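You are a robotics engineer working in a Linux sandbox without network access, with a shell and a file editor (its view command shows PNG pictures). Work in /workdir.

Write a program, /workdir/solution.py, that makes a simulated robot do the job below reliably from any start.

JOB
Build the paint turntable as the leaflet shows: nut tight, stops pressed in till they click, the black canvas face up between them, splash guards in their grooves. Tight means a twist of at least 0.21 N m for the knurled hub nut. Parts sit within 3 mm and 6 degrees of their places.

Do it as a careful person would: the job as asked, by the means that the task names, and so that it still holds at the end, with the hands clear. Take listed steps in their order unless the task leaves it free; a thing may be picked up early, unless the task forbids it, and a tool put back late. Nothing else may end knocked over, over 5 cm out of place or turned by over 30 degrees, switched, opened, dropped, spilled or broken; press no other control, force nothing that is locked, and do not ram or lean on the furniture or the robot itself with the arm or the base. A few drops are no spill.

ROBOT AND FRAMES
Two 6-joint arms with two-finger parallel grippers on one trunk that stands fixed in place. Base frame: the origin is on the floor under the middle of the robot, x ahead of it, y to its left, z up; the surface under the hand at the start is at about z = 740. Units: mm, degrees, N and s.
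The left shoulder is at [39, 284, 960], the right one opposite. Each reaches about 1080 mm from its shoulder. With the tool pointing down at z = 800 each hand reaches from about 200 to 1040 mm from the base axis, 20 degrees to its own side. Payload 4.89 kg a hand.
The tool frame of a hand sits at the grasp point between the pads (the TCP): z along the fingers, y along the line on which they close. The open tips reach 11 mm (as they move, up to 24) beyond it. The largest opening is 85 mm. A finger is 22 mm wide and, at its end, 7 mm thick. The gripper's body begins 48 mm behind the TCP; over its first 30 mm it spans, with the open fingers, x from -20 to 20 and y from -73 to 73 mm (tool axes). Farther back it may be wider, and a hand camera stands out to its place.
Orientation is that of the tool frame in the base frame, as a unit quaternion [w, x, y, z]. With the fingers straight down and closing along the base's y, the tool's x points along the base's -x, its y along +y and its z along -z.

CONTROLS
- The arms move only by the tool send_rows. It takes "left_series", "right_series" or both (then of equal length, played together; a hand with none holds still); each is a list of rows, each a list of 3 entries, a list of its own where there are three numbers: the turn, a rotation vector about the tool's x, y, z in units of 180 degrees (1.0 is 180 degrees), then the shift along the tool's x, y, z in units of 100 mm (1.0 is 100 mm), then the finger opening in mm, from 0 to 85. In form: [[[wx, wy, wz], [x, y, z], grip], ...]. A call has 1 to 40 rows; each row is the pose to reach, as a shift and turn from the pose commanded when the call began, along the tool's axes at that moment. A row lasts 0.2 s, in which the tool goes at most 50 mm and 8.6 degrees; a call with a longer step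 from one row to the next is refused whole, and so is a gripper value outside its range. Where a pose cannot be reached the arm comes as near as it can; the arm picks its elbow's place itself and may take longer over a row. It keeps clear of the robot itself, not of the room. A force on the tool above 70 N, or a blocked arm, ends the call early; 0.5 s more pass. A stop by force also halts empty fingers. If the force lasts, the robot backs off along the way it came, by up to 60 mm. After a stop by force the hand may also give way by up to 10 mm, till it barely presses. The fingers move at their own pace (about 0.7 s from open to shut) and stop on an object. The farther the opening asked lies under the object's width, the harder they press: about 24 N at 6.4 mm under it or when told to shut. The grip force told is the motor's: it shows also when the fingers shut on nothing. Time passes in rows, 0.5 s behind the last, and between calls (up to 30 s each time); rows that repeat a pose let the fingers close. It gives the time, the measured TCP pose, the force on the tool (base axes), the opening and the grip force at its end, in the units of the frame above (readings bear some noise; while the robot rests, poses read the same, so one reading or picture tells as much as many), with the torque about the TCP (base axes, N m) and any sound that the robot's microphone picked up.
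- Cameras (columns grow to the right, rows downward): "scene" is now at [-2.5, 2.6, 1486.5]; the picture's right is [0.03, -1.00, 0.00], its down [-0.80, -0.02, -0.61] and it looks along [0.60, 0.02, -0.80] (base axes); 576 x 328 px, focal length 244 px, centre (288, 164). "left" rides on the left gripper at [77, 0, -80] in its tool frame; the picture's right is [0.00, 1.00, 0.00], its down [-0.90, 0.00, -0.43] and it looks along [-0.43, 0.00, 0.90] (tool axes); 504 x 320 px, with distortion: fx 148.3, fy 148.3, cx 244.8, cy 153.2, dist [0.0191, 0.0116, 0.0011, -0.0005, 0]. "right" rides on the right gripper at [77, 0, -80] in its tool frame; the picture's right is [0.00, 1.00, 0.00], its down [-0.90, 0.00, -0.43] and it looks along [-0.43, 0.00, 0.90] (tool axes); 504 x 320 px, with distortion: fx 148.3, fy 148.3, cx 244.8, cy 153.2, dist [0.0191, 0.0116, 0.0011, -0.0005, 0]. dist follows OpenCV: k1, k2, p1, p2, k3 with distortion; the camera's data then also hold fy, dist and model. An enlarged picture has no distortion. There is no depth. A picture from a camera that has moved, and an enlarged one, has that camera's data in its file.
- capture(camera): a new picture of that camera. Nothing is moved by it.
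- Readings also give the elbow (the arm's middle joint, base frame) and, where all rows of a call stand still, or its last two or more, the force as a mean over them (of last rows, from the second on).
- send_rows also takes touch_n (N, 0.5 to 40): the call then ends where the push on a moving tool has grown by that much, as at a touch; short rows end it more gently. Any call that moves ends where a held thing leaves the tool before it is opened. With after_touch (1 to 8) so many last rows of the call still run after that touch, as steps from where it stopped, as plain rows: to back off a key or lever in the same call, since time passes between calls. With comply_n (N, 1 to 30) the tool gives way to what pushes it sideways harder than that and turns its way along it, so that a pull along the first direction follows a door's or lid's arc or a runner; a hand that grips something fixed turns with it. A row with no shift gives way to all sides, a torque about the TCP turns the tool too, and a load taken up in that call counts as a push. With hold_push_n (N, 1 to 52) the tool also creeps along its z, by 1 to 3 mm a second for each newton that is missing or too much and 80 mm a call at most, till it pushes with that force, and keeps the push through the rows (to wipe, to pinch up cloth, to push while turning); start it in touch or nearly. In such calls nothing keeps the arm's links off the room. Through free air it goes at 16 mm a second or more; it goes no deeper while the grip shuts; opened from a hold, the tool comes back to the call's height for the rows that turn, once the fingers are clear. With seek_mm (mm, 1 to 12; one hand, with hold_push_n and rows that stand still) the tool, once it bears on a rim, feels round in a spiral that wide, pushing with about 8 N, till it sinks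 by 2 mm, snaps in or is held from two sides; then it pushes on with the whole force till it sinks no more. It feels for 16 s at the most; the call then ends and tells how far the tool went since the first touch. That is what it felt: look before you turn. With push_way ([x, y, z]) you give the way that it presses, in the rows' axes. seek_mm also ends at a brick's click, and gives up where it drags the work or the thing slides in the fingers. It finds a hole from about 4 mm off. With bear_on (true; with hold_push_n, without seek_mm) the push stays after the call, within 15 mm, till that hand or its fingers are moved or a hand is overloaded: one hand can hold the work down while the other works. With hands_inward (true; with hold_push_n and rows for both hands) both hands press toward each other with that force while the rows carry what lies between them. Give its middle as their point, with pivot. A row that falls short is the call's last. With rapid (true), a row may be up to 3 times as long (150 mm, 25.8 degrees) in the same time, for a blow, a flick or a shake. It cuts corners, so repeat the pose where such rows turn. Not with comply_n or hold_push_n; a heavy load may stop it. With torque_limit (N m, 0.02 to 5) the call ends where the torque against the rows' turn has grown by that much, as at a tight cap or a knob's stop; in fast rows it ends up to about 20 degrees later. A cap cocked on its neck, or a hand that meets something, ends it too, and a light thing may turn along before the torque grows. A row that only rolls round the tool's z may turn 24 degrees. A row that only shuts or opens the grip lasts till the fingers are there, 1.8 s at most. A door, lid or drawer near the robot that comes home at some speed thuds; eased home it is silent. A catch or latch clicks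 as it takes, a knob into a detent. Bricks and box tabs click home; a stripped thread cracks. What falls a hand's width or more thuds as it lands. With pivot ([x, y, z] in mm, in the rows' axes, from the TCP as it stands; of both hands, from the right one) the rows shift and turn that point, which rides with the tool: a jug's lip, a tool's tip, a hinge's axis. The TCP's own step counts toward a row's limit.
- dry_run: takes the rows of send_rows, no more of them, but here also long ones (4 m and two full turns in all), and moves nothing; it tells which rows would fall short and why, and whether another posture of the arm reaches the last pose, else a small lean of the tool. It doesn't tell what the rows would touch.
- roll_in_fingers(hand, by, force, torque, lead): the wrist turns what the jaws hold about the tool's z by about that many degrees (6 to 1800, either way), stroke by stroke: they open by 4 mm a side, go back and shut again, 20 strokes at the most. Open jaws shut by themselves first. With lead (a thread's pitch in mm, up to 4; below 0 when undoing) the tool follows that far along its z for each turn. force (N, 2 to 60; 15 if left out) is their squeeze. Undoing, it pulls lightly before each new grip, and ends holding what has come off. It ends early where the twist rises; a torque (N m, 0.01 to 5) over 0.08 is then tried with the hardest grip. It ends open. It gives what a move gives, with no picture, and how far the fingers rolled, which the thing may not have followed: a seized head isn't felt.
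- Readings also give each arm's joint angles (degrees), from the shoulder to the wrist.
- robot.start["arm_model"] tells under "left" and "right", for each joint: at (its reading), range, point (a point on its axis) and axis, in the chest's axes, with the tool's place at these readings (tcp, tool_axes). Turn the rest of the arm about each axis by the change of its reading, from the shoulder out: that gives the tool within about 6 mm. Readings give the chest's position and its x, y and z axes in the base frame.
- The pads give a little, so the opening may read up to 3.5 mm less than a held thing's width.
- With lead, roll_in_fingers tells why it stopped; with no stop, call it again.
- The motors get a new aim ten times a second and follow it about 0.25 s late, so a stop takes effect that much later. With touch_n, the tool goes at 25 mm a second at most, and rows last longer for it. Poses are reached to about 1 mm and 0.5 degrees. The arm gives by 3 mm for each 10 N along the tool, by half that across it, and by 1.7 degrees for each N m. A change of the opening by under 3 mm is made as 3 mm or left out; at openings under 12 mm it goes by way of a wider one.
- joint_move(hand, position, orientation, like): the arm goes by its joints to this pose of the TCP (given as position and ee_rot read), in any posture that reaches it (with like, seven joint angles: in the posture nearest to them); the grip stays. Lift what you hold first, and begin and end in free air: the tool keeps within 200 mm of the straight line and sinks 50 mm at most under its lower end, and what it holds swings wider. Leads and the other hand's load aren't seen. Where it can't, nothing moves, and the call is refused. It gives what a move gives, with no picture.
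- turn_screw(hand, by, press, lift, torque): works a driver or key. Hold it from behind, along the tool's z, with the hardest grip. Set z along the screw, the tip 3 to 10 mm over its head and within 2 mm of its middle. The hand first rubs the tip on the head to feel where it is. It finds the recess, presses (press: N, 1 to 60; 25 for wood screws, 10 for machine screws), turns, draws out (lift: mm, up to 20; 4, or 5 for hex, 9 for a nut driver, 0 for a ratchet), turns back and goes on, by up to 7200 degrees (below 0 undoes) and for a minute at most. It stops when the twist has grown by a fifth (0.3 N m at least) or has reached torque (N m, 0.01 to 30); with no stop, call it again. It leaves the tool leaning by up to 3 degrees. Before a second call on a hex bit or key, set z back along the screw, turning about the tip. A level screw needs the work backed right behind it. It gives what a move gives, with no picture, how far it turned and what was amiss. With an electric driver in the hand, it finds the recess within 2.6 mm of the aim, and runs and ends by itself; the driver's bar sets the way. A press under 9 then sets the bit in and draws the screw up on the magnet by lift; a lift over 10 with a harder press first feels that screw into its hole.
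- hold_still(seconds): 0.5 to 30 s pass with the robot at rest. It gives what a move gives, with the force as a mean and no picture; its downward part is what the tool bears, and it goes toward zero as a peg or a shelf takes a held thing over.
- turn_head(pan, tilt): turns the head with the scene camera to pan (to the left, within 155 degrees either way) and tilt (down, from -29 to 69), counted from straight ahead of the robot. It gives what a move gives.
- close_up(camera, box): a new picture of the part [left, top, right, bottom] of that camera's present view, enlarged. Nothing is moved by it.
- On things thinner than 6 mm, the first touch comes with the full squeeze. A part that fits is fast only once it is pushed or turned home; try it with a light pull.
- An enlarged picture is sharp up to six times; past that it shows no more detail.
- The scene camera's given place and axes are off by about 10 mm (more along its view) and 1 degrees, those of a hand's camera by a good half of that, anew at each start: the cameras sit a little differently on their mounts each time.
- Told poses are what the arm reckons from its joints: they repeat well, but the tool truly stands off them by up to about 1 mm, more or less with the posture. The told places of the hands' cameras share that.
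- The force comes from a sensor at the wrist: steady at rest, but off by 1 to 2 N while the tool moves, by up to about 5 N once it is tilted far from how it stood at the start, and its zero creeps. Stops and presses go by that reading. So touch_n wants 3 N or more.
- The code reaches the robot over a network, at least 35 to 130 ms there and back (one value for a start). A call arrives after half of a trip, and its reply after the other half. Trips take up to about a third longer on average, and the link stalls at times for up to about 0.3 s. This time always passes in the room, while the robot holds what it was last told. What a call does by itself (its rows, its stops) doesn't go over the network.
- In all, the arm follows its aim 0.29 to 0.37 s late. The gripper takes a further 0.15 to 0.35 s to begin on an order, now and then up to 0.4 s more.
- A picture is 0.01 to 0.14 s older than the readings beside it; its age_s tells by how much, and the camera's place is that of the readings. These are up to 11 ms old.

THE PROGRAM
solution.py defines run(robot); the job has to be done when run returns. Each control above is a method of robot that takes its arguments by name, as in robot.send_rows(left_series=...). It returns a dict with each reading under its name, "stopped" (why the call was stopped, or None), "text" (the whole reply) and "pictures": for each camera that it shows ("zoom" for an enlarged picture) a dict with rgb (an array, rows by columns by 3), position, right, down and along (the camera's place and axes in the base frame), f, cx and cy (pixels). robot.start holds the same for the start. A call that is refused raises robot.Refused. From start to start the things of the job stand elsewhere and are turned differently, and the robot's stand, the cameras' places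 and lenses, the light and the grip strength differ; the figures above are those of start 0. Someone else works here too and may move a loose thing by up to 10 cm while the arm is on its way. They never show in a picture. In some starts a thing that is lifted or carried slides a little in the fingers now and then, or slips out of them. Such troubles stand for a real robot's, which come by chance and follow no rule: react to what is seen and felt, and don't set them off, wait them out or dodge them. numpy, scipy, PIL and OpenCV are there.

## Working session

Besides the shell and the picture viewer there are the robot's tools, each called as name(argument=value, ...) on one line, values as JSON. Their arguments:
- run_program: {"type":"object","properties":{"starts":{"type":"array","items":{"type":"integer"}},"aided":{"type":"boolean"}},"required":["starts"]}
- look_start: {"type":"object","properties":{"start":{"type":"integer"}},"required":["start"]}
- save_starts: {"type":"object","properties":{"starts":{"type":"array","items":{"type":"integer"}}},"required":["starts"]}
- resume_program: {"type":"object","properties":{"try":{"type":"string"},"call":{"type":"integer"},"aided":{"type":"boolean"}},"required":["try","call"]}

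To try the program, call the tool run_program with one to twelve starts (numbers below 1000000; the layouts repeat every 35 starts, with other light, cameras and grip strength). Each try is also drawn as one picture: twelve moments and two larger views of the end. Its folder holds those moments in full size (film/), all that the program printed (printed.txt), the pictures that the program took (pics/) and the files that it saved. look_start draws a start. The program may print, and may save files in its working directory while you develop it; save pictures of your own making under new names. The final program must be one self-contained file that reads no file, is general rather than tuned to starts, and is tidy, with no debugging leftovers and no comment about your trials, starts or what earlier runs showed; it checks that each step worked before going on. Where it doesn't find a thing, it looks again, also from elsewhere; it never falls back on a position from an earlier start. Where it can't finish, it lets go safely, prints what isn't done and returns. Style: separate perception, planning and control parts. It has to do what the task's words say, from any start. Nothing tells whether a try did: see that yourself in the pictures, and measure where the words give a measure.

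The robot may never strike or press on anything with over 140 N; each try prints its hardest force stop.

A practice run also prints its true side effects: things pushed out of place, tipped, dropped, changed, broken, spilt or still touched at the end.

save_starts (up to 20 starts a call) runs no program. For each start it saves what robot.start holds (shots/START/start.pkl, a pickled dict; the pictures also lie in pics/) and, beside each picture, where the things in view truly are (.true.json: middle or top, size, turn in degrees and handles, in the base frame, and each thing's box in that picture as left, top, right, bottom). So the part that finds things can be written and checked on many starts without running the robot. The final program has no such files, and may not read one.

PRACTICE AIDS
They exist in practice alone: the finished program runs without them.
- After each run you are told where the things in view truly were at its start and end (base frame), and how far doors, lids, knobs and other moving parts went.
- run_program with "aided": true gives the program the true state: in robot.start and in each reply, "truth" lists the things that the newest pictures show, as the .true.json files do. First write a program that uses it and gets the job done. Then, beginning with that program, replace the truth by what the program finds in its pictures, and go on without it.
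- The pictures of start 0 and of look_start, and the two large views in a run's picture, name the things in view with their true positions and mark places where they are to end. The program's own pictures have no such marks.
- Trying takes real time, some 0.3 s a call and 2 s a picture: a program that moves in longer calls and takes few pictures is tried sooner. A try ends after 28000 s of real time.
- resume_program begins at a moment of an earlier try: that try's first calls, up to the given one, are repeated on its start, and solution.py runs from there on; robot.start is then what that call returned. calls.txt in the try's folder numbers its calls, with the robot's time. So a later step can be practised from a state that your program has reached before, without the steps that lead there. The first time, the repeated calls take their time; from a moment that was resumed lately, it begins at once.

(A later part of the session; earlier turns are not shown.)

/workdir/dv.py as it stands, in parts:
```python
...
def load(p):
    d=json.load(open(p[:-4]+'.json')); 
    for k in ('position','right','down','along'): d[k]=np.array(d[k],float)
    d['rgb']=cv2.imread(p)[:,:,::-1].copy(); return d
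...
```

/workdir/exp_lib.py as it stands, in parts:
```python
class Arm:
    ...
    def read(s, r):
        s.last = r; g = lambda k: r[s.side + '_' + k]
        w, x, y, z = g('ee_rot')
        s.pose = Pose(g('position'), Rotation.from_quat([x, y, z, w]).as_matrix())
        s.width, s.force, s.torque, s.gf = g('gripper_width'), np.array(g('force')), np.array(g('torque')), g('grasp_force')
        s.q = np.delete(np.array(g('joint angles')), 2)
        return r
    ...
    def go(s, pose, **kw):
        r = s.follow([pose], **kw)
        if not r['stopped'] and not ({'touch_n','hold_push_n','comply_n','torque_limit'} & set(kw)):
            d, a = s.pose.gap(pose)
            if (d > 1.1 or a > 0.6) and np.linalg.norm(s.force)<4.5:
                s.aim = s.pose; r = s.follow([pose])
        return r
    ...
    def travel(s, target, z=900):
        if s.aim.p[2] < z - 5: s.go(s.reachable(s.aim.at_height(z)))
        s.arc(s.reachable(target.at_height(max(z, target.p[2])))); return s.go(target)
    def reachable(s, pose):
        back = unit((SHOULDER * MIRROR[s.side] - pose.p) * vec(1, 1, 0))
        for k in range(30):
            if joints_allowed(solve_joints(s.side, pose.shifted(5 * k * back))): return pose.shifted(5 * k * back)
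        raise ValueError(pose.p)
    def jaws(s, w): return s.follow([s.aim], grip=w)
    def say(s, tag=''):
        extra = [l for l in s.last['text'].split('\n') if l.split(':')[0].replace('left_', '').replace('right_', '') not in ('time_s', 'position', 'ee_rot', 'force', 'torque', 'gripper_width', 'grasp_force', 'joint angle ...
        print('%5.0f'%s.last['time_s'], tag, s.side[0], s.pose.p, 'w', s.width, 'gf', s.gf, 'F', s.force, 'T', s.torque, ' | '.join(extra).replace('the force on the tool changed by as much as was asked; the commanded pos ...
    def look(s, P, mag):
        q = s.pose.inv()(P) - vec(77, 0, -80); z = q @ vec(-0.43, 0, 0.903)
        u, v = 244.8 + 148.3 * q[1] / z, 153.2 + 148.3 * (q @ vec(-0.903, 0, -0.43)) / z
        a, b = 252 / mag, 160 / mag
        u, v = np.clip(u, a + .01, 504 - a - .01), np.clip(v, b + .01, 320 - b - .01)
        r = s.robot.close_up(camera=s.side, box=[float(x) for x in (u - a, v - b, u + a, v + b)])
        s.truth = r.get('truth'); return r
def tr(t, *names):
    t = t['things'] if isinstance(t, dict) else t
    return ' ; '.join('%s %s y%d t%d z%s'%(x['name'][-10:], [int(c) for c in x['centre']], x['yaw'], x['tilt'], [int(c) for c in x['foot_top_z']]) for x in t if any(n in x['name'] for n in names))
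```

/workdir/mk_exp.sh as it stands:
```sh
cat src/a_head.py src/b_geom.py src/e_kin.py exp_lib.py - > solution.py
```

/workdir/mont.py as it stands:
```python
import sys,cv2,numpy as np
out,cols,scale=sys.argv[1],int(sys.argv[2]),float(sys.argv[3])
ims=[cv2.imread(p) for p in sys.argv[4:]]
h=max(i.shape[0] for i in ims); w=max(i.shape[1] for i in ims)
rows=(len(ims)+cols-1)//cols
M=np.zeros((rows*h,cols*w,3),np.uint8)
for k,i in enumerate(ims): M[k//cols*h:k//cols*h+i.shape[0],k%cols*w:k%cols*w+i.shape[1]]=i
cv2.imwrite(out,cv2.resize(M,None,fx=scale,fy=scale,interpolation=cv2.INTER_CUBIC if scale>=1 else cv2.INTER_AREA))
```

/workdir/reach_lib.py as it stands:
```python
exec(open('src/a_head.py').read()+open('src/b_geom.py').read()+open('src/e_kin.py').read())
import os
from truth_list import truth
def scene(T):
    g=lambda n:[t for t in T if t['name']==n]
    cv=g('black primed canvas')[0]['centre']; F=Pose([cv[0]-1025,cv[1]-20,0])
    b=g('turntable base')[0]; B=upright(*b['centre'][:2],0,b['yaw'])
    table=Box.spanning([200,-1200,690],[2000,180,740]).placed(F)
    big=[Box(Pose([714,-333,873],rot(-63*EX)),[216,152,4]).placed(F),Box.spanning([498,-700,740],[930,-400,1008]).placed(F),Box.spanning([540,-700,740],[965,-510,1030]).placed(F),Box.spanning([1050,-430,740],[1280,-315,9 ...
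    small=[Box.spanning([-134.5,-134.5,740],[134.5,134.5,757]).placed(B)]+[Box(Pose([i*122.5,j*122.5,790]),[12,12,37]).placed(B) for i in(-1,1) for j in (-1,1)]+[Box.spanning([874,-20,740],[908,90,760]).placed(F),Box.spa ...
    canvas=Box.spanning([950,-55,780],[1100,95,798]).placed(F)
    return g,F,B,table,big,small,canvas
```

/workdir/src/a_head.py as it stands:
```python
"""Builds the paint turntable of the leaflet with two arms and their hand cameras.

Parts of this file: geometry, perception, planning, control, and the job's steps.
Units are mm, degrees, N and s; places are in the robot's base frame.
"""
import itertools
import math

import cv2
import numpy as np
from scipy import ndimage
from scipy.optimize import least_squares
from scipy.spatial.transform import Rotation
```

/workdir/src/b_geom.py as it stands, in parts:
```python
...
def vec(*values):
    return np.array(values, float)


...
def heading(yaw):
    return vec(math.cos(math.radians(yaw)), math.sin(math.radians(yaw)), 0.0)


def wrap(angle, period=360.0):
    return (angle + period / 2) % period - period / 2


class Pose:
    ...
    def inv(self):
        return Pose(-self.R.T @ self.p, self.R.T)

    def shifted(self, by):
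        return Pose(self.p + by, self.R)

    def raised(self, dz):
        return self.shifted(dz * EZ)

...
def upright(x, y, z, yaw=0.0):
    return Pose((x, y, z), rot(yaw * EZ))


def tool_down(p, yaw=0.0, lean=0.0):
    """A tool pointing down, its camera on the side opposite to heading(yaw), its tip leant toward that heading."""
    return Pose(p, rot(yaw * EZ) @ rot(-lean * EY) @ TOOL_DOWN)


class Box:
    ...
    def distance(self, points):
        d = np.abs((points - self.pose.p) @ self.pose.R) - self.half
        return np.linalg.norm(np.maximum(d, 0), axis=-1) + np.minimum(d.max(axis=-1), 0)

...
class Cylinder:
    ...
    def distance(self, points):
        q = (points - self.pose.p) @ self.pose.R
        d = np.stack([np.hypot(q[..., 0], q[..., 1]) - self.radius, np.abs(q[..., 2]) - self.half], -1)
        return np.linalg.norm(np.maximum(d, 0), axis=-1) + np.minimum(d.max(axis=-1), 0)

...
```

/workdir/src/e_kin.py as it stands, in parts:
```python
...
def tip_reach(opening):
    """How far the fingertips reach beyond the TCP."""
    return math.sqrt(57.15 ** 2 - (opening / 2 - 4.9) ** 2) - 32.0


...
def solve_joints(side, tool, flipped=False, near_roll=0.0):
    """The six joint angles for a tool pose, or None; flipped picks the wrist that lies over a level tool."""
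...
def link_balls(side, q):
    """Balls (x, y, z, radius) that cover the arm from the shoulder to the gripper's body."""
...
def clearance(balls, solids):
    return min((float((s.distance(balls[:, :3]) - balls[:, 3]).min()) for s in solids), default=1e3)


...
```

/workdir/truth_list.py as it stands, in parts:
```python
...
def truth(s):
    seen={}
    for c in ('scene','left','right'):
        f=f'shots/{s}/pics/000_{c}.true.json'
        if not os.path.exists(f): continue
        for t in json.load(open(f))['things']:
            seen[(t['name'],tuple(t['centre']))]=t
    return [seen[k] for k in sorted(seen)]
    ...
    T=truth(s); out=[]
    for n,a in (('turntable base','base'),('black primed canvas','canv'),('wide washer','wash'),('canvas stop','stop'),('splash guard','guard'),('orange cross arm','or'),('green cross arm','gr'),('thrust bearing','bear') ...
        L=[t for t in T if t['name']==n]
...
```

View /workdir/runs/012_start18/film.png

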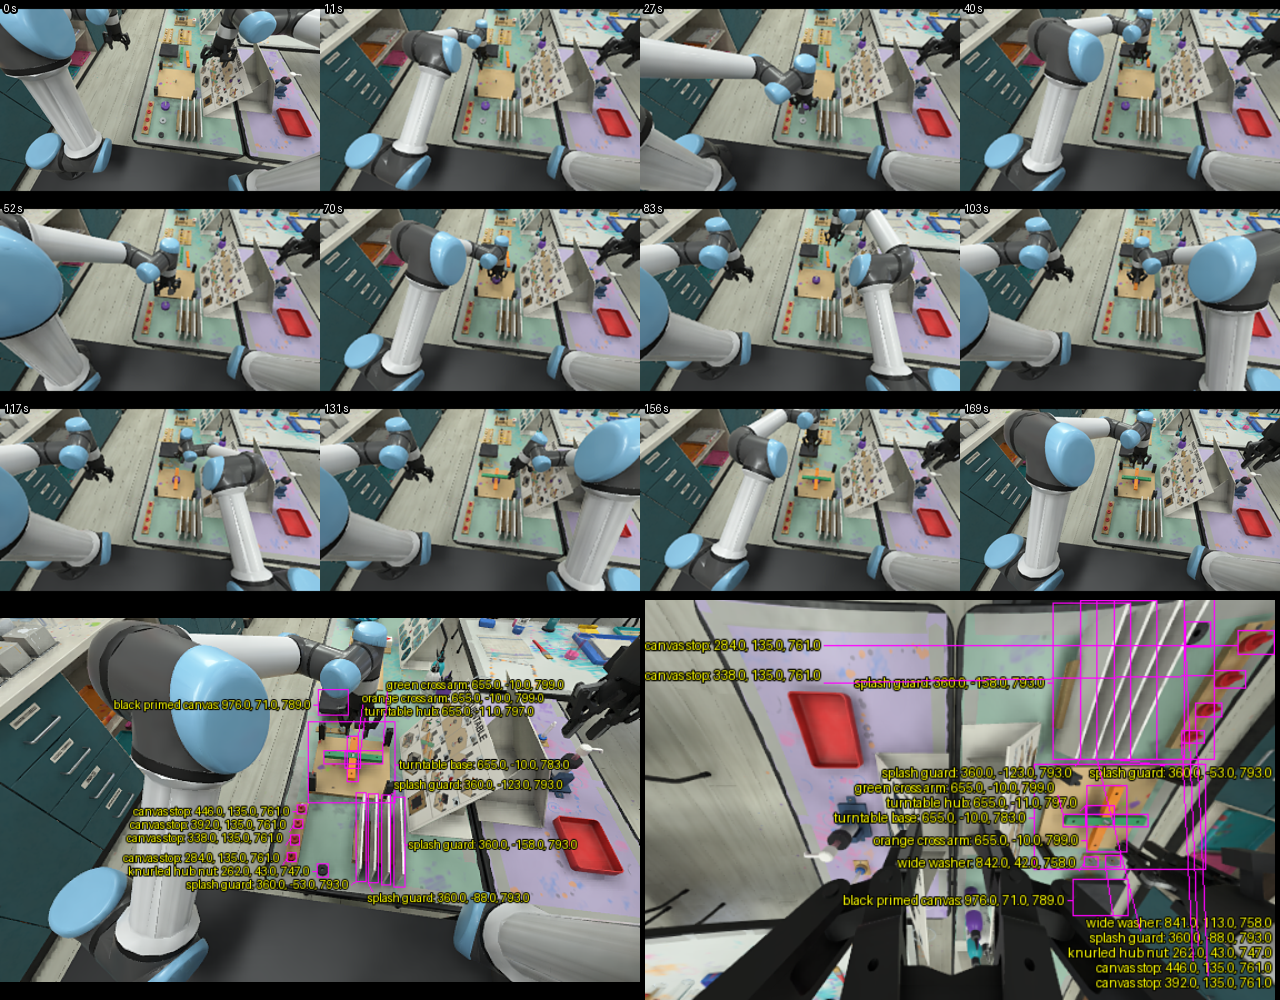

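```bash
cd /workdir && P=runs/012_start18/pics; python3 mont.py v/a.png 2 1.4 $P/006_zoom.png $P/011_zoom.png $P/133_zoom.png $P/137_zoom.png; cat $P/006_zoom.json; echo; cat $P/133_zoom.json; cat shots/18/pics/000_scene.true.json | python3 -c "
import json,sys
d=json.load(sys.stdin)
print(d.keys())
for t in d['things']:
    if 'washer' in t['name'] or 'stop' in t['name'] or 'nut' in t['name']: print(t)"
```

```text
{"position": [764.4, 121.4, 915.4], "right": [0.0002, 1.0, 0.0014], "down": [0.9038, -0.0008, 0.4279], "along": [0.4279, 0.0011, -0.9038], "f": 739.9, "cx": 253.3, "cy": 147.9, "age_s": 0.013}
{"position": [764.8, 48.9, 916.1], "right": [-0.0035, 1.0, 0.003], "down": [0.9054, 0.0019, 0.4246], "along": [0.4246, 0.0043, -0.9054], "f": 740.8, "cx": 254.1, "cy": 148.5, "age_s": 0.043}dict_keys(['time_s', 'things'])
{'name': 'wide washer', 'centre': [841.0, 121.0, 759.0], 'size': [34.0, 34.0, 2.0], 'yaw': 180.0, 'tilt': 0, 'foot_top_z': [758.0, 760.0]}
{'name': 'wide washer', 'centre': [841.0, 49.0, 759.0], 'size': [34.0, 34.0, 2.0], 'yaw': 180.0, 'tilt': 0, 'foot_top_z': [758.0, 760.0], 'box': [302, 97, 310, 102]}
{'name': 'knurled hub nut', 'centre': [262.0, 43.0, 747.0], 'size': [32.0, 32.0, 14.0], 'yaw': 0.0, 'tilt': 0, 'foot_top_z': [740.0, 754.0], 'box': [285, 221, 295, 233]}
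{'name': 'canvas stop', 'centre': [446.0, 135.0, 761.0], 'size': [26.0, 26.0, 34.0], 'yaw': 180.0, 'tilt': 0, 'foot_top_z': [744.0, 778.0], 'box': [267, 168, 275, 176]}
{'name': 'canvas stop', 'centre': [392.0, 135.0, 761.0], 'size': [26.0, 26.0, 34.0], 'yaw': 180.0, 'tilt': 0, 'foot_top_z': [744.0, 778.0], 'box': [264, 181, 272, 189]}
{'name': 'canvas stop', 'centre': [338.0, 135.0, 761.0], 'size': [26.0, 26.0, 34.0], 'yaw': 180.0, 'tilt': 0, 'foot_top_z': [744.0, 778.0], 'box': [261, 195, 269, 204]}
```

View /workdir/v/a.png

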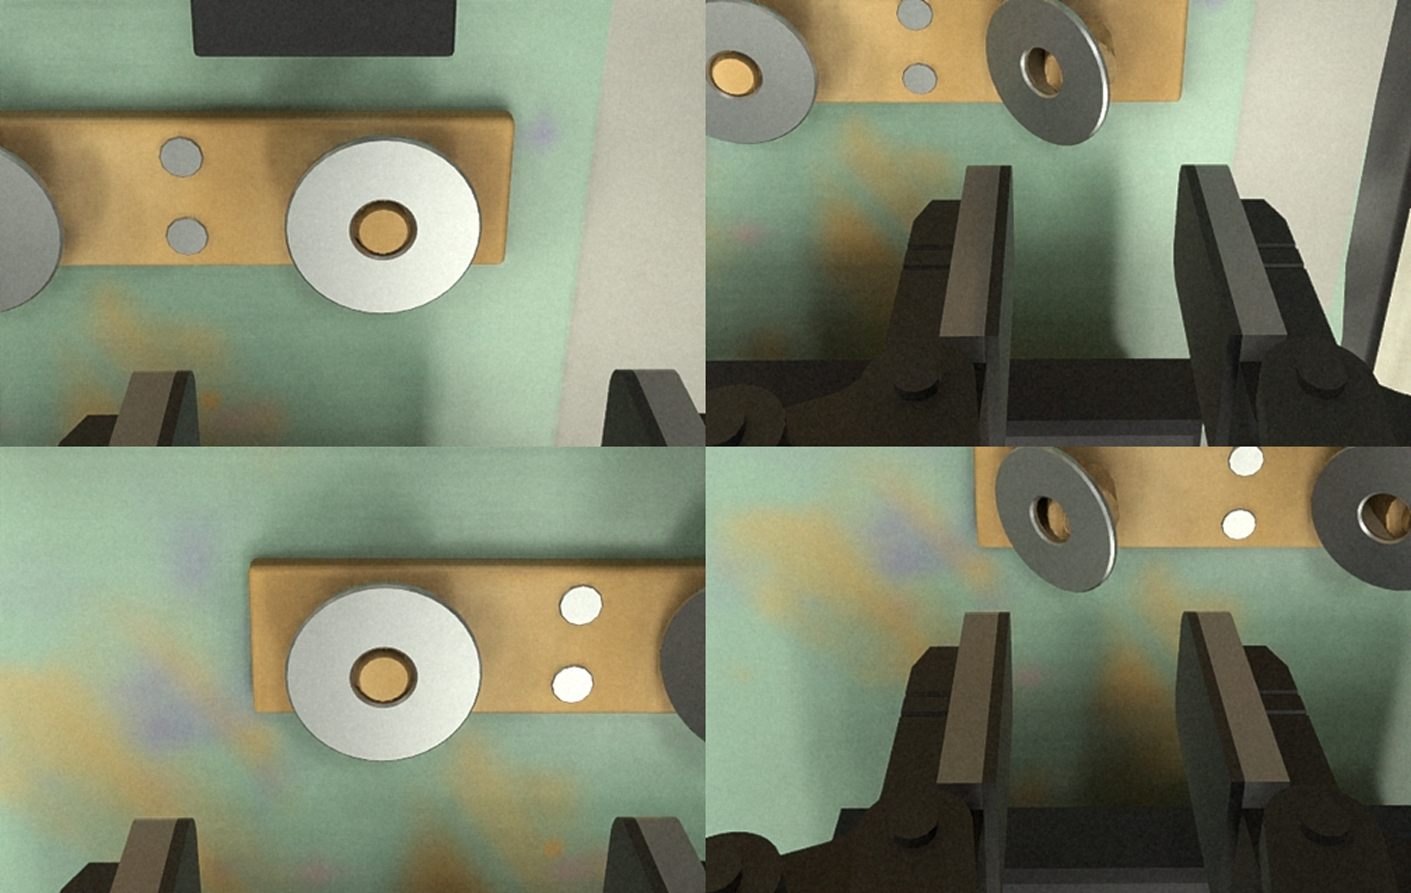

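```bash
cd /workdir && cat > t1.py <<'E'
exec(open('reach_lib.py').read())
np.set_printoptions(precision=1,suppress=True)
g,F,B,table,big,small,canvas=scene(truth(18))
for z in (880,860,840.4,823):
    t=tool_down([656.9,-97.2,z],90,20)
    q=solve_joints('right',t); b=link_balls('right',q)
    print(z,q,[round(clearance(b,[s]),1) for s in big])
    d=big[0].distance(b[:,:3])-b[:,3]; print(b[d.argmin()], d.argmin())
for z in (880,860,840.4,823):
    t=tool_down([656.9,77,z],-90,20)
    q=solve_joints('right',t); b=link_balls('right',q)
    print(z,q,[round(clearance(b,[s]),1) for s in big])
E
python3 t1.py
```

```text
880 [  9.9  29.7  95.9 129.1  70.3 -79.5] [49.0, 51.4, 94.2, 333.7, 198.6]
[ 584.2 -343.9 1101.2   42. ] 24
860 [  9.9  31.3  96.8 131.7  70.3 -79.5] [29.1, 31.4, 84.9, 329.9, 185.7]
[ 584.2 -343.9 1081.2   42. ] 24
840.4 [  9.9  33.   97.5 134.1  70.3 -79.5] [9.5, 11.9, 78.3, 327.1, 174.1]
[ 584.2 -343.9 1061.6   42. ] 24
823 [  9.9  34.6  98.1 136.3  70.3 -79.5] [-7.8, -5.3, 75.0, 325.0, 164.8]
[ 584.2 -343.9 1044.2   42. ] 24
880 [ 34.9  53.3  49.3  90.9 106.3 126.6] [216.7, 219.3, 296.7, 425.2, 212.6]
860 [ 34.9  54.2  50.8  93.2 106.3 126.6] [211.9, 214.5, 294.0, 416.7, 210.3]
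840.4 [ 34.9  55.1  51.9  95.3 106.3 126.6] [207.0, 209.6, 291.1, 409.0, 207.7]
823 [ 34.9  56.   52.8  97.1 106.3 126.6] [202.5, 205.1, 288.5, 402.8, 205.2]
```

```bash
cd /workdir && sh mk_exp.sh <<'E'
def run(robot):
    L,R=Arm(robot,'left'),Arm(robot,'right')
    R.travel(tool_down([450,-420,1150]))
    S=vec(655,-10,0)
    hy=[t for t in (robot.start['truth']['things'] if isinstance(robot.start['truth'],dict) else robot.start['truth']) if t['name']=='turntable hub'][0]['yaw']
    def pick(P,dia,tipz,yaw=0):
        t=tool_down([P[0],P[1],tipz+tip_reach(dia)],yaw)
        L.grip=min(85,dia+12); L.travel(t.raised(55))
        L.go(t,step=5,touch_n=6); L.say('at'); L.jaws(dia-8); L.say('grip');  L.look(L.pose([0,0,20]),5); L.go(t.raised(50),step=15); L.look(L.pose([0,0,20]),5); L.say('lifted')
    def put(dia,tipz,name,h=45):
        t=tool_down([S[0],S[1],tipz+tip_reach(dia)])
        L.travel(t.raised(h)); L.go(t.raised(-3),step=3,touch_n=4); L.say('down')
        L.jaws(dia+10); L.go(t.shifted([0,0,60])); L.look(S+[0,0,tipz+10],5); print(tr(L.truth,name))
    pick([841,121,759],34,753); put(34,757,'wash')
    pick([351,44,745],40,742,0); put(40,761,'bear')
    pick([452,41,768],56,746,wrap(hy,90)); put(56,776,'hub')
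    L.travel(tool_down([450,380,950]))
    def bar(C,yaw,off,lean,pyaw,name):
        d=heading(yaw); t=tool_down([0,0,0],yaw,lean); t.p=vec(C[0],C[1],742+11*math.sin(math.radians(lean)))-off*d-t.R[:,2]*25
        R.grip=38; R.travel(R.reachable(t.raised(40)),z=920)
        R.go(t,step=5,touch_n=6); R.jaws(16); R.say('grip'); R.go(R.reachable(t.raised(50)),step=15)
        rel=upright(C[0],C[1],740,yaw).inv()@t
        t=upright(S[0],S[1],794,pyaw)@rel
        R.travel(t.raised(45),z=920); R.look(S+[0,0,827],4)
        R.go(t.raised(-4),step=2,touch_n=3); R.say('down')
        R.jaws(36); R.go(t.raised(60)); R.look(S+[0,0,800],3); print(tr(R.truth,name,'e hub'))
    bar((939,-91),4,50,0,0,'orange')
    bar((990,-38),0,80,20,-90,'green')
    R.travel(tool_down([450,-420,1150]),z=950)
    pick([841,49,759],34,753); put(34,806.5,'wash')
    pick([262,43,747],32,742)
    L.travel(tool_down([655,-10,880]))
E
```

```text
(no output)
```

run_program(starts=[18], aided=true)

```text
start 18: the program ran to its end; ended at 178 s after 124 calls; force stops 0; side effects: wj spin nut is still touched; picture: runs/013_start18/film.png
truly, at the start (base frame, mm): turntable base middle [655.0, -10.0, 783.0], turned 180.0 degrees; wide washer middle [841.0, 121.0, 759.0], turned 180.0 degrees; wide washer middle [841.0, 49.0, 759.0], turned 180.0 degrees; thrust bearing middle [351.0, 44.0, 745.0], turned -15.0 degrees; turntable hub middle [452.0, 41.0, 768.0], turned 106.0 degrees; orange cross arm middle [939.0, -91.0, 747.0], turned 4.0 degrees; green cross arm middle [990.0, -38.0, 747.0], turned 180.0 degrees; black primed canvas middle [975.0, 70.0, 789.0], turned 180.0 degrees; splash guard middle [360.0, -53.0, 793.0], turned 180.0 degrees; splash guard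 middle [360.0, -88.0, 793.0], turned 180.0 degrees; splash guard middle [360.0, -123.0, 793.0], turned 180.0 degrees; splash guard middle [360.0, -158.0, 793.0], turned 180.0 degrees; knurled hub nut middle [262.0, 43.0, 747.0], turned 0.0 degrees; canvas stop middle [446.0, 135.0, 761.0], turned 180.0 degrees; canvas stop middle [392.0, 135.0, 761.0], turned 180.0 degrees; canvas stop middle [338.0, 135.0, 761.0], turned 180.0 degrees
truly, at the end (base frame, mm): turntable base middle [655.0, -10.0, 783.0], turned 180.0 degrees; wide washer middle [655.0, -10.0, 758.0], turned 180.0 degrees; wide washer middle [655.0, -11.0, 807.0], turned 180.0 degrees; thrust bearing middle [299.0, 69.0, 745.0], turned -16.0 degrees; turntable hub middle [655.0, -11.0, 797.0], turned 90.0 degrees; orange cross arm middle [655.0, -11.0, 799.0], turned 0.0 degrees; green cross arm middle [656.0, -11.0, 799.0], turned 90.0 degrees; black primed canvas middle [977.0, 72.0, 789.0], turned 179.0 degrees; splash guard middle [360.0, -53.0, 793.0], turned 180.0 degrees; splash guard middle [360.0, -88.0, 793.0], turned 180.0 degrees; splash guard middle [360.0, -123.0, 793.0], turned 180.0 degrees; splash guard middle [360.0, -158.0, 793.0], turned 180.0 degrees; knurled hub nut middle [655.0, -10.0, 861.0], turned 0.0 degrees; canvas stop middle [446.0, 135.0, 761.0], turned 180.0 degrees; canvas stop middle [392.0, 135.0, 761.0], turned 180.0 degrees; canvas stop middle [338.0, 135.0, 761.0], turned 180.0 degrees
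21.2 826.8] w 34.0 gf 27.5 F [-0.1  0.  -0.3] T [ 0.02  0.   -0.03] 
   21 down l [655.5 -10.  779.6] w 34.0 gf 27.5 F [0.3 0.1 1.1] T [0.   0.05 0.01] stopped in row 16 (left hand): touch
ide washer [655, -10, 758] y180 t0 z[757, 759] ; ide washer [841, 49, 759] y180 t0 z[758, 760]
   32 at l [351.   42.9 765.1] w 51.6 gf 0.0 F [-0.1  0.1  0.5] T [0.01 0.   0.03] 
   34 grip l [351.   42.9 765.2] w 31.6 gf 0.0 F [0.3 0.2 0.5] T [-0.01  0.06  0.02] 
   36 lifted l [351.2  43.8 815.7] w 31.6 gf 0.1 F [ 0.1 -0.3 -0.1] T [0.07 0.   0.  ] 
   45 down l [654.9 -10.  781.7] w 31.6 gf 0.2 F [-0.4  0.3  0.7] T [-0.03 -0.08  0.03] stopped in row 16 (left hand): touch
st bearing [299, 69, 745] y-16 t0 z[740, 751]
   55 at l [452.1  40.2 765.8] w 67.7 gf 0.0 F [0.1 0.3 0.6] T [-0.05  0.01  0.02] 
   57 grip l [452.1  40.3 765.8] w 56.0 gf 28.1 F [0.2 0.2 0.7] T [-0.02  0.02  0.02] 
   58 lifted l [452.1  40.3 816. ] w 56.0 gf 27.3 F [-0.1 -0.1 -0.9] T [ 0.02 -0.01  0.03] 
   66 down l [655.4 -10.4 794.2] w 56.0 gf 27.0 F [0.1 0.1 1. ] T [0.02 0.01 0.01] 
ntable hub [655, -11, 797] y90 t0 z[768, 825] ; ed hub nut [262, 43, 747] y0 t0 z[740, 754]
   85 grip r [889.2 -94.5 766.4] w 24.0 gf 27.4 F [ 0.4 -0.6  0.1] T [0.08 0.08 0.01] 
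  100 down r [604.9 -10.1 819. ] w 24.0 gf 27.1 F [ 0.4 -0.4  0.7] T [0.04 0.04 0.01] stopped in row 25 (right hand): touch
ntable hub [655, -10, 797] y90 t0 z[768, 825] ;  cross arm [655, -10, 799] y0 t0 z[792, 806]
  111 grip r [901.2 -36.9 769.8] w 24.0 gf 28.0 F [-0.2 -0.6 -1.4] T [ 0.01 -0.05  0.03] 
  126 down r [654.9  79.  827.9] w 24.0 gf 27.6 F [-0.1 -0.4 -0.1] T [ 0.09 -0.03  0.  ] stopped in row 23 (right hand): touch
ntable hub [655, -11, 797] y90 t0 z[768, 825] ;  cross arm [656, -11, 799] y90 t0 z[792, 806]
  145 at l [841.1  49.2 776.6] w 46.4 gf 0.0 F [ 0.4 -0.2  0.3] T [0.05 0.08 0.03] 
  147 grip l [841.1  49.2 776.8] w 34.0 gf 27.6 F [0.3 0.1 0.3] T [0.   0.05 0.02] 
  149 lifted l [841.1  49.1 826.9] w 34.0 gf 27.4 F [ 0.   0.1 -0.7] T [ 0.01 -0.01  0.  ] 
  156 down l [655.  -10.3 829.1] w 34.0 gf 27.0 F [ 0.1 -0.5  0.7] T [0.08 0.   0.05] stopped in row 16 (left hand): touch
ide washer [655, -10, 758] y180 t0 z[757, 759] ; ide washer [655, -11, 807] y180 t0 z[806, 808]
  169 at l [262.2  42.8 766.2] w 43.6 gf 0.1 F [0.1 0.  0.6] T [0.   0.   0.01] 
  171 grip l [262.1  42.8 766.2] w 32.0 gf 27.5 F [0.4 0.1 0.5] T [0.   0.04 0.01] 
  172 lifted l [262.2  42.4 816.2] w 32.0 gf 27.3 F [ 0.1  0.1 -0.7] T [0.03 0.03 0.02]
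```

```bash
cd /workdir && tail -3 runs/013_start18/calls.txt && sh mk_exp.sh <<'E'
def run(robot):
    L,R=Arm(robot,'left'),Arm(robot,'right'); L.grip=24
    S=vec(655,-10.4,0)
    L.go(tool_down([655,-10.4,860])); L.look(S+[0,0,830],6)
    L.go(tool_down([655,-10.4,835]),step=2,touch_n=3); L.say('down'); L.look(S+[0,0,820],4); print(tr(L.truth,'nut','e hub','cross'))
    for k in range(4):
        r=L.read(robot.roll_in_fingers(hand='left',by=720,lead=1.5,force=15,torque=0.25)); L.aim=L.pose; L.say('roll'); print(r['text'][-500:])
        L.look(S+[0,0,820],3); print(tr(L.truth,'nut','e hub','cross'))
E
```

```text
122 176.1 s send_rows
123 177.0 s send_rows
124 177.9 s send_rows
```

resume_program(try="013_start18", call=124, aided=true)

```text
start 18: the program ran to its end; ended at 385 s after 12 calls; force stops 0; side effects: none; picture: runs/014_start18/film.png
truly, at the start (base frame, mm): turntable base middle [655.0, -10.0, 783.0], turned 180.0 degrees; wide washer middle [841.0, 121.0, 759.0], turned 180.0 degrees; wide washer middle [841.0, 49.0, 759.0], turned 180.0 degrees; thrust bearing middle [351.0, 44.0, 745.0], turned -15.0 degrees; turntable hub middle [452.0, 41.0, 768.0], turned 106.0 degrees; orange cross arm middle [939.0, -91.0, 747.0], turned 4.0 degrees; green cross arm middle [990.0, -38.0, 747.0], turned 180.0 degrees; black primed canvas middle [975.0, 70.0, 789.0], turned 180.0 degrees; splash guard middle [360.0, -53.0, 793.0], turned 180.0 degrees; splash guard middle [360.0, -88.0, 793.0], turned 180.0 degrees; splash guard middle [360.0, -123.0, 793.0], turned 180.0 degrees; splash guard middle [360.0, -158.0, 793.0], turned 180.0 degrees; knurled hub nut middle [262.0, 43.0, 747.0], turned 0.0 degrees; canvas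 stop middle [446.0, 135.0, 761.0], turned 180.0 degrees; canvas stop middle [392.0, 135.0, 761.0], turned 180.0 degrees; canvas stop middle [338.0, 135.0, 761.0], turned 180.0 degrees
truly, at the end (base frame, mm): turntable base middle [655.0, -10.0, 783.0], turned 180.0 degrees; wide washer middle [655.0, -10.0, 758.0], turned 180.0 degrees; wide washer middle [655.0, -11.0, 807.0], turned -70.0 degrees; thrust bearing middle [299.0, 69.0, 745.0], turned -16.0 degrees; turntable hub middle [655.0, -11.0, 797.0], turned -160.0 degrees; orange cross arm middle [655.0, -11.0, 799.0], turned 112.0 degrees; green cross arm middle [655.0, -10.0, 799.0], turned -158.0 degrees; black primed canvas middle [977.0, 72.0, 789.0], turned 179.0 degrees; splash guard middle [360.0, -53.0, 793.0], turned 180.0 degrees; splash guard middle [360.0, -88.0, 793.0], turned 180.0 degrees; splash guard middle [360.0, -123.0, 793.0], turned 180.0 degrees; splash guard middle [360.0, -158.0, 793.0], turned 180.0 degrees; knurled hub nut middle [655.0, -11.0, 824.0], turned 0.0 degrees; canvas stop middle [446.0, 135.0, 761.0], turned 180.0 degrees; canvas stop middle [392.0, 135.0, 761.0], turned 180.0 degrees; canvas stop middle [338.0, 135.0, 761.0], turned 180.0 degrees
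 806] ; ed hub nut [655, -11, 824] y-1 t0 z[817, 831]
  278 roll l [654.3 -10.  844. ] w 48.0 gf 0.1 F [ 0.2  0.3 -0.1] T [-0.05  0.03  0.02] fingers rolled: 720.0 | strokes: 5
1278.9]
right_position: [450.1, -420.3, 1150.3]
right_ee_rot: [0.0, -0.002, 1.0, -0.001]
right_force: [0.4, 0.5, -0.5]
right_mean force: [0.41, 0.34, -0.45]
right_torque: [-0.06, 0.06, 0.0]
right_gripper_width: 36.4
right_grasp_force: 0.0
right_joint angles: [-20.1, -17.1, 0.0, 103.3, 86.3, 90.1, -20.3]
right_elbow: [-54.8, -371.1, 1366.1]
chest position: [0.1, 0.1, 959.9]
chest axes: [[1.0, 0.0, 0.0], [0.0, 1.0, 0.0], [0.0, 0.0, 1.0]]
head pan, tilt: [7.7, 55.3]
fingers rolled: 720.0
strokes: 5
ntable hub [655, -11, 797] y149 t0 z[768, 825] ;  cross arm [655, -11, 799] y61 t0 z[792, 806] ;  cross arm [656, -11, 799] y151 t0 z[792, 806] ; ed hub nut [655, -11, 824] y0 t0 z[817, 831]
  331 roll l [654.6 -10.9 843.5] w 48.0 gf 0.0 F [ 0.2  0.4 -0.3] T [-0.04  0.03  0.03] fingers rolled: 720.0 | strokes: 5
1278.9]
right_position: [450.1, -420.3, 1150.3]
right_ee_rot: [0.0, -0.002, 1.0, -0.001]
right_force: [0.5, 0.5, -0.4]
right_mean force: [0.48, 0.55, -0.56]
right_torque: [-0.07, 0.08, 0.0]
right_gripper_width: 36.4
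right_grasp_force: 0.0
right_joint angles: [-20.1, -17.1, 0.0, 103.3, 86.3, 90.1, -20.3]
right_elbow: [-54.8, -371.1, 1366.1]
chest position: [0.1, 0.1, 959.9]
chest axes: [[1.0, 0.0, 0.0], [0.0, 1.0, 0.0], [0.0, 0.0, 1.0]]
head pan, tilt: [7.7, 55.3]
fingers rolled: 720.0
strokes: 5
ntable hub [655, -10, 797] y169 t0 z[768, 825] ;  cross arm [655, -11, 799] y81 t0 z[792, 806] ;  cross arm [655, -11, 799] y171 t0 z[792, 806] ; ed hub nut [655, -10, 824] y-1 t0 z[817, 831]
  385 roll l [654.5 -10.3 843.5] w 48.0 gf 0.0 F [ 0.   0.2 -0.3] T [0.   0.   0.03] fingers rolled: 720.0 | strokes: 5
1278.1]
right_position: [450.1, -420.3, 1150.3]
right_ee_rot: [0.0, -0.002, 1.0, -0.001]
right_force: [0.5, 0.5, -0.6]
right_mean force: [0.46, 0.47, -0.67]
right_torque: [-0.06, 0.09, 0.0]
right_gripper_width: 36.4
right_grasp_force: 0.2
right_joint angles: [-20.1, -17.1, 0.0, 103.3, 86.3, 90.1, -20.3]
right_elbow: [-54.8, -371.1, 1366.1]
chest position: [0.1, 0.1, 959.9]
chest axes: [[1.0, 0.0, 0.0], [0.0, 1.0, 0.0], [0.0, 0.0, 1.0]]
head pan, tilt: [7.7, 55.3]
fingers rolled: 720.0
strokes: 5
ntable hub [655, -11, 797] y-160 t0 z[768, 825] ;  cross arm [655, -11, 799] y112 t0 z[792, 806] ;  cross arm [655, -10, 799] y-158 t0 z[792, 806] ; ed hub nut [655, -11, 824] y0 t0 z[817, 831]
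```

```bash
cd /workdir && grep -E "^ +[0-9]+ |ntable|ed hub" runs/014_start18/printed.txt; ls runs/014_start18/pics; P=runs/014_start18/pics; python3 mont.py v/a.png 2 1.3 $(ls $P/*zoom.png | tail -6 | head -4)
```

```text
  181 down l [654.7 -10.3 843.3] w 32.0 gf 27.7 F [0.2 0.4 0.7] T [0.   0.02 0.03] stopped in row 10 (left hand): touch
ntable hub [654, -11, 797] y90 t1 z[768, 826] ;  cross arm [654, -11, 799] y0 t1 z[791, 807] ;  cross arm [655, -11, 799] y90 t1 z[792, 807] ; ed hub nut [654, -11, 824] y0 t1 z[817, 831]
  225 roll l [654.9 -10.  843.6] w 48.0 gf 0.1 F [0.1 0.3 0. ] T [-0.04  0.02  0.02] fingers rolled: 720.0 | strokes: 5
ntable hub [655, -11, 797] y123 t0 z[768, 825] ;  cross arm [655, -11, 799] y35 t0 z[792, 806] ;  cross arm [656, -11, 799] y125 t0 z[792, 806] ; ed hub nut [655, -11, 824] y-1 t0 z[817, 831]
  278 roll l [654.3 -10.  844. ] w 48.0 gf 0.1 F [ 0.2  0.3 -0.1] T [-0.05  0.03  0.02] fingers rolled: 720.0 | strokes: 5
ntable hub [655, -11, 797] y149 t0 z[768, 825] ;  cross arm [655, -11, 799] y61 t0 z[792, 806] ;  cross arm [656, -11, 799] y151 t0 z[792, 806] ; ed hub nut [655, -11, 824] y0 t0 z[817, 831]
  331 roll l [654.6 -10.9 843.5] w 48.0 gf 0.0 F [ 0.2  0.4 -0.3] T [-0.04  0.03  0.03] fingers rolled: 720.0 | strokes: 5
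ntable hub [655, -10, 797] y169 t0 z[768, 825] ;  cross arm [655, -11, 799] y81 t0 z[792, 806] ;  cross arm [655, -11, 799] y171 t0 z[792, 806] ; ed hub nut [655, -10, 824] y-1 t0 z[817, 831]
  385 roll l [654.5 -10.3 843.5] w 48.0 gf 0.0 F [ 0.   0.2 -0.3] T [0.   0.   0.03] fingers rolled: 720.0 | strokes: 5
ntable hub [655, -11, 797] y-160 t0 z[768, 825] ;  cross arm [655, -11, 799] y112 t0 z[792, 806] ;  cross arm [655, -10, 799] y-158 t0 z[792, 806] ; ed hub nut [655, -11, 824] y0 t0 z[817, 831]
154_zoom.json
154_zoom.png
156_zoom.json
156_zoom.png
159_zoom.json
159_zoom.png
162_zoom.json
162_zoom.png
165_zoom.json
165_zoom.png
168_zoom.json
168_zoom.png
```

View /workdir/v/a.png

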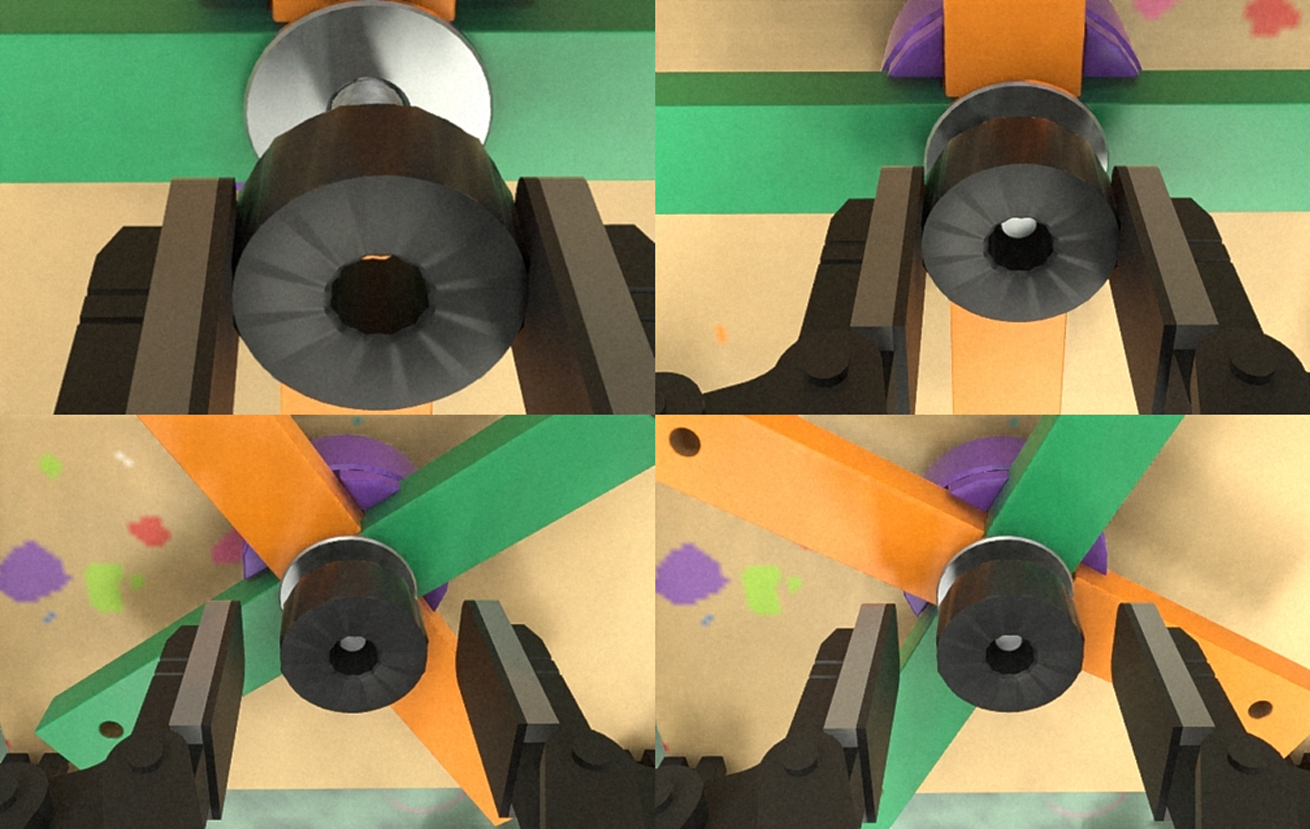

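```bash
cd /workdir && sh mk_exp.sh <<'E'
def run(robot):
    L,R=Arm(robot,'left'),Arm(robot,'right'); L.grip=24; R.grip=46
    S=vec(655,-10.4,0)
    L.go(tool_down([655,-10.4,860]))
    L.go(tool_down([655,-10.4,835]),step=2,touch_n=3); L.say('down')
    L.jaws(44); L.go(L.aim.raised(60))
    t=tool_down([0,0,0],-90,45); t.p=vec(655,-10.4+85,797)-t.R[:,2]*24
    print(solve_joints('left',t))
    L.grip=34; L.travel(t.raised(40)); L.go(t,step=5,touch_n=5); L.say('hold'); L.look(S+[0,0,820],3)
    R.travel(tool_down([655,-10.4,843]),z=920); R.say('at nut')
    for k in range(6):
        r=R.read(robot.roll_in_fingers(hand='right',by=720,lead=1.5,force=15,torque=0.28)); R.aim=R.pose; R.say('roll'); L.read(r); L.say('   L')
        L.look(S+[0,0,820],4); print(tr(L.truth,'nut','e hub','cross'))
        if r['fingers rolled']<700: break
    print(r['text'])
E
```

```text
(no output)
```

resume_program(try="013_start18", call=124, aided=true)

```text
start 18: the program ran to its end; ended at 373 s after 18 calls; force stops 0; side effects: none; picture: runs/015_start18/film.png
truly, at the start (base frame, mm): turntable base middle [655.0, -10.0, 783.0], turned 180.0 degrees; wide washer middle [841.0, 121.0, 759.0], turned 180.0 degrees; wide washer middle [841.0, 49.0, 759.0], turned 180.0 degrees; thrust bearing middle [351.0, 44.0, 745.0], turned -15.0 degrees; turntable hub middle [452.0, 41.0, 768.0], turned 106.0 degrees; orange cross arm middle [939.0, -91.0, 747.0], turned 4.0 degrees; green cross arm middle [990.0, -38.0, 747.0], turned 180.0 degrees; black primed canvas middle [975.0, 70.0, 789.0], turned 180.0 degrees; splash guard middle [360.0, -53.0, 793.0], turned 180.0 degrees; splash guard middle [360.0, -88.0, 793.0], turned 180.0 degrees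; splash guard middle [360.0, -123.0, 793.0], turned 180.0 degrees; splash guard middle [360.0, -158.0, 793.0], turned 180.0 degrees; knurled hub nut middle [262.0, 43.0, 747.0], turned 0.0 degrees; canvas stop middle [446.0, 135.0, 761.0], turned 180.0 degrees; canvas stop middle [392.0, 135.0, 761.0], turned 180.0 degrees; canvas stop middle [338.0, 135.0, 761.0], turned 180.0 degrees
truly, at the end (base frame, mm): turntable base middle [655.0, -10.0, 783.0], turned 180.0 degrees; wide washer middle [654.0, -10.0, 807.0], turned -179.0 degrees; thrust bearing middle [299.0, 69.0, 745.0], turned -16.0 degrees; turntable hub middle [655.0, -10.0, 797.0], turned 88.0 degrees; orange cross arm middle [654.0, -10.0, 799.0], turned -1.0 degrees; green cross arm middle [655.0, -10.0, 799.0], turned 90.0 degrees; black primed canvas middle [977.0, 72.0, 789.0], turned 179.0 degrees; splash guard middle [360.0, -53.0, 793.0], turned 180.0 degrees; splash guard middle [360.0, -88.0, 793.0], turned 180.0 degrees; splash guard middle [360.0, -123.0, 793.0], turned 180.0 degrees; splash guard middle [360.0, -158.0, 793.0], turned 180.0 degrees; knurled hub nut middle [655.0, -10.0, 815.0], turned -12.0 degrees; canvas stop middle [446.0, 135.0, 761.0], turned 180.0 degrees; canvas stop middle [392.0, 135.0, 761.0], turned 180.0 degrees; canvas stop middle [338.0, 135.0, 761.0], turned 180.0 degrees; canvas stop middle [284.0, 135.0, 761.0], turned 180.0 degrees
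able hub [655, -11, 797] y85 t0 z[768, 825] ;  cross arm [655, -11, 799] y-5 t0 z[792, 806] ;  cross arm [655, -11, 799] y87 t0 z[792, 806] ; ed hub nut [655, -11, 821] y1 t0 z[814, 828]
  304 roll r [655.1 -10.1 838.7] w 48.0 gf 0.0 F [ 0.2  0.1 -0.5] T [-0.01  0.03  0.01] fingers rolled: 720.0 | strokes: 6
  304    L l [655.3  91.6 813.9] w 34.0 gf 0.0 F [-0.6  1.2 -0.5] T [-0.13 -0.02  0.08] fingers rolled: 720.0 | strokes: 6
ntable hub [655, -11, 797] y85 t0 z[768, 825] ;  cross arm [655, -11, 799] y-5 t0 z[792, 806] ;  cross arm [655, -11, 799] y87 t0 z[792, 806] ; ed hub nut [655, -11, 818] y1 t0 z[811, 825]
  358 roll r [654.7  -9.  836.6] w 48.0 gf 0.1 F [ 0.9  0.4 -0.4] T [-0.05  0.11  0.  ] fingers rolled: 720.0 | strokes: 6
  358    L l [655.3  91.6 813.9] w 34.0 gf 0.1 F [-0.4  1.5 -0.5] T [-0.16  0.    0.07] fingers rolled: 720.0 | strokes: 6
ntable hub [655, -10, 797] y85 t0 z[768, 825] ;  cross arm [655, -10, 799] y-5 t0 z[792, 806] ;  cross arm [655, -10, 799] y87 t0 z[792, 806] ; ed hub nut [655, -10, 815] y3 t0 z[808, 822]
  373 roll r [654.6  -8.7 837. ] w 48.4 gf 0.1 F [ 0.4 -0.7 -0.2] T [0.09 0.06 0.  ] fingers rolled: 9.0 | strokes: 2 | stopped: the twist at the wrist rose to the torque asked for
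  373    L l [655.3  91.6 813.9] w 34.0 gf 0.1 F [-0.8  1.2 -0.7] T [-0.12 -0.01  0.11] fingers rolled: 9.0 | strokes: 2 | stopped: the twist at the wrist rose to the torque asked for
ntable hub [655, -10, 797] y88 t0 z[768, 825] ;  cross arm [654, -10, 799] y-1 t0 z[792, 806] ;  cross arm [655, -10, 799] y90 t0 z[792, 806] ; ed hub nut [655, -10, 815] y-12 t0 z[808, 822]
time_s: 372.9
left_position: [655.3, 91.6, 813.9]
left_ee_rot: [0.269, 0.655, 0.653, -0.27]
left_force: [-0.8, 1.2, -0.7]
left_mean force: [-0.74, 1.3, -0.63]
left_torque: [-0.12, -0.01, 0.11]
left_gripper_width: 34.0
left_grasp_force: 0.1
left_joint angles: [2.3, 38.3, 0.0, 104.2, 144.6, 45.2, -87.0]
left_elbow: [323.0, 403.1, 1293.0]
right_position: [654.6, -8.7, 837.0]
right_ee_rot: [0.002, 0.25, 0.968, -0.009]
right_force: [0.4, -0.7, -0.2]
right_mean force: [0.56, -0.68, -0.33]
right_torque: [0.09, 0.06, 0.0]
right_gripper_width: 48.4
right_grasp_force: 0.1
right_joint angles: [24.3, 40.8, 0.0, 80.2, 120.5, 91.0, 53.4]
right_elbow: [309.9, -299.0, 1282.1]
chest position: [0.1, 0.1, 959.9]
chest axes: [[1.0, 0.0, 0.0], [0.0, 1.0, 0.0], [0.0, 0.0, 1.0]]
head pan, tilt: [7.7, 55.3]
fingers rolled: 9.0
strokes: 2
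stopped: the twist at the wrist rose to the torque asked for
```

```bash
cd /workdir && sed -n 14,26p runs/013_start18/calls.txt; sh mk_exp.sh <<'E'
def run(robot):
    L,R=Arm(robot,'left'),Arm(robot,'right')
    R.travel(tool_down([450,-420,1150]))
    S=vec(655,-10,0)
    def find(arm,name,near):
        T=arm.truth['things'] if isinstance(arm.truth,dict) else arm.truth
        return min((t for t in T if name in t['name']),key=lambda t:np.hypot(t['centre'][0]-near[0],t['centre'][1]-near[1]))
    def pick(P,dia,tipz,name,square=False):
        t=tool_down([P[0],P[1],tipz+tip_reach(dia)])
        L.grip=min(85,dia+12); L.travel(t.raised(100)); L.look(P,1.5); o=find(L,name,P)
        t=tool_down([*o['centre'][:2],tipz+tip_reach(dia)],wrap(o['yaw'],90) if square else 0); L.go(t.raised(50))
        L.go(t,step=5,touch_n=6); L.jaws(dia-8); L.go(t.raised(50),step=15); L.say('lifted')
    def put(dia,tipz,name,h=45):
        t=tool_down([S[0],S[1],tipz+tip_reach(dia)])
        L.travel(t.raised(h)); L.go(t.raised(-3),step=3,touch_n=4); L.say('down')
        L.jaws(dia+10); L.go(t.shifted([0,0,60])); L.look(S+[0,0,tipz+10],5); print(tr(L.truth,name))
    pick([841,121,759],34,753,'washer'); put(34,757,'wash')
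    pick([351,44,745],40,742,'bearing'); put(40,761,'bear')
    pick([452,41,768],56,746,'e hub',True); put(56,776,'hub')
    L.travel(tool_down([450,380,950]))
    def bar(C,yaw,off,lean,pyaw,name):
        d=heading(yaw); t=tool_down([0,0,0],yaw,lean); t.p=vec(C[0],C[1],742+11*math.sin(math.radians(lean)))-off*d-t.R[:,2]*25
        R.grip=38; R.travel(R.reachable(t.raised(40)),z=920)
        R.go(t,step=5,touch_n=6); R.jaws(16); R.say('grip'); R.go(t.shifted([0,0,8]));  R.go(t.shifted([-10,-20,12])); R.go(R.reachable(R.aim.raised(50)),step=15)
        rel=upright(C[0],C[1],740,yaw).inv()@t
        t=upright(S[0],S[1],794,pyaw)@rel
        R.travel(t.raised(45),z=920); R.look(S+[0,0,827],4)
        R.go(t.raised(-4),step=2,touch_n=3); R.say('down')
        R.jaws(36); R.go(t.raised(60)); R.look(S+[0,0,800],3); print(tr(R.truth,name,'e hub'))
    bar((939,-91),4,50,0,0,'orange')
    bar((990,-38),0,80,20,-90,'green')
    R.travel(tool_down([450,-420,1150]),z=950)
    pick([841,49,759],34,753,'washer'); put(34,810,'wash')
    pick([262,43,747],32,742,'nut'); put(32,818,'nut')
    t=tool_down([0,0,0],-90,45); t.p=vec(655,-10.4+85,799)-t.R[:,2]*24
    L.grip=32; L.travel(t.raised(40)); L.go(t,step=5,touch_n=5); L.say('hold')
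    R.grip=46; R.travel(tool_down([655,-10.2,845]),z=920); R.say('at nut')
    for k in range(3):
        r=R.read(robot.roll_in_fingers(hand='right',by=1800,lead=1.5,force=15,torque=0.3)); R.aim=R.pose; R.say('roll'); L.read(r); L.say('   L')
        L.look(S+[0,0,820],4); print(tr(L.truth,'nut','e hub','cross'))
        if r['stopped']: break
E
```

```text
14 22.5 s send_rows
15 23.6 s send_rows
16 24.4 s send_rows
17 24.4 s close_up
18 26.1 s send_rows
19 28.4 s send_rows
20 29.6 s send_rows
21 32.5 s send_rows
22 33.7 s send_rows
23 33.8 s close_up
24 35.2 s send_rows
25 36.1 s send_rows
26 36.2 s close_up
```

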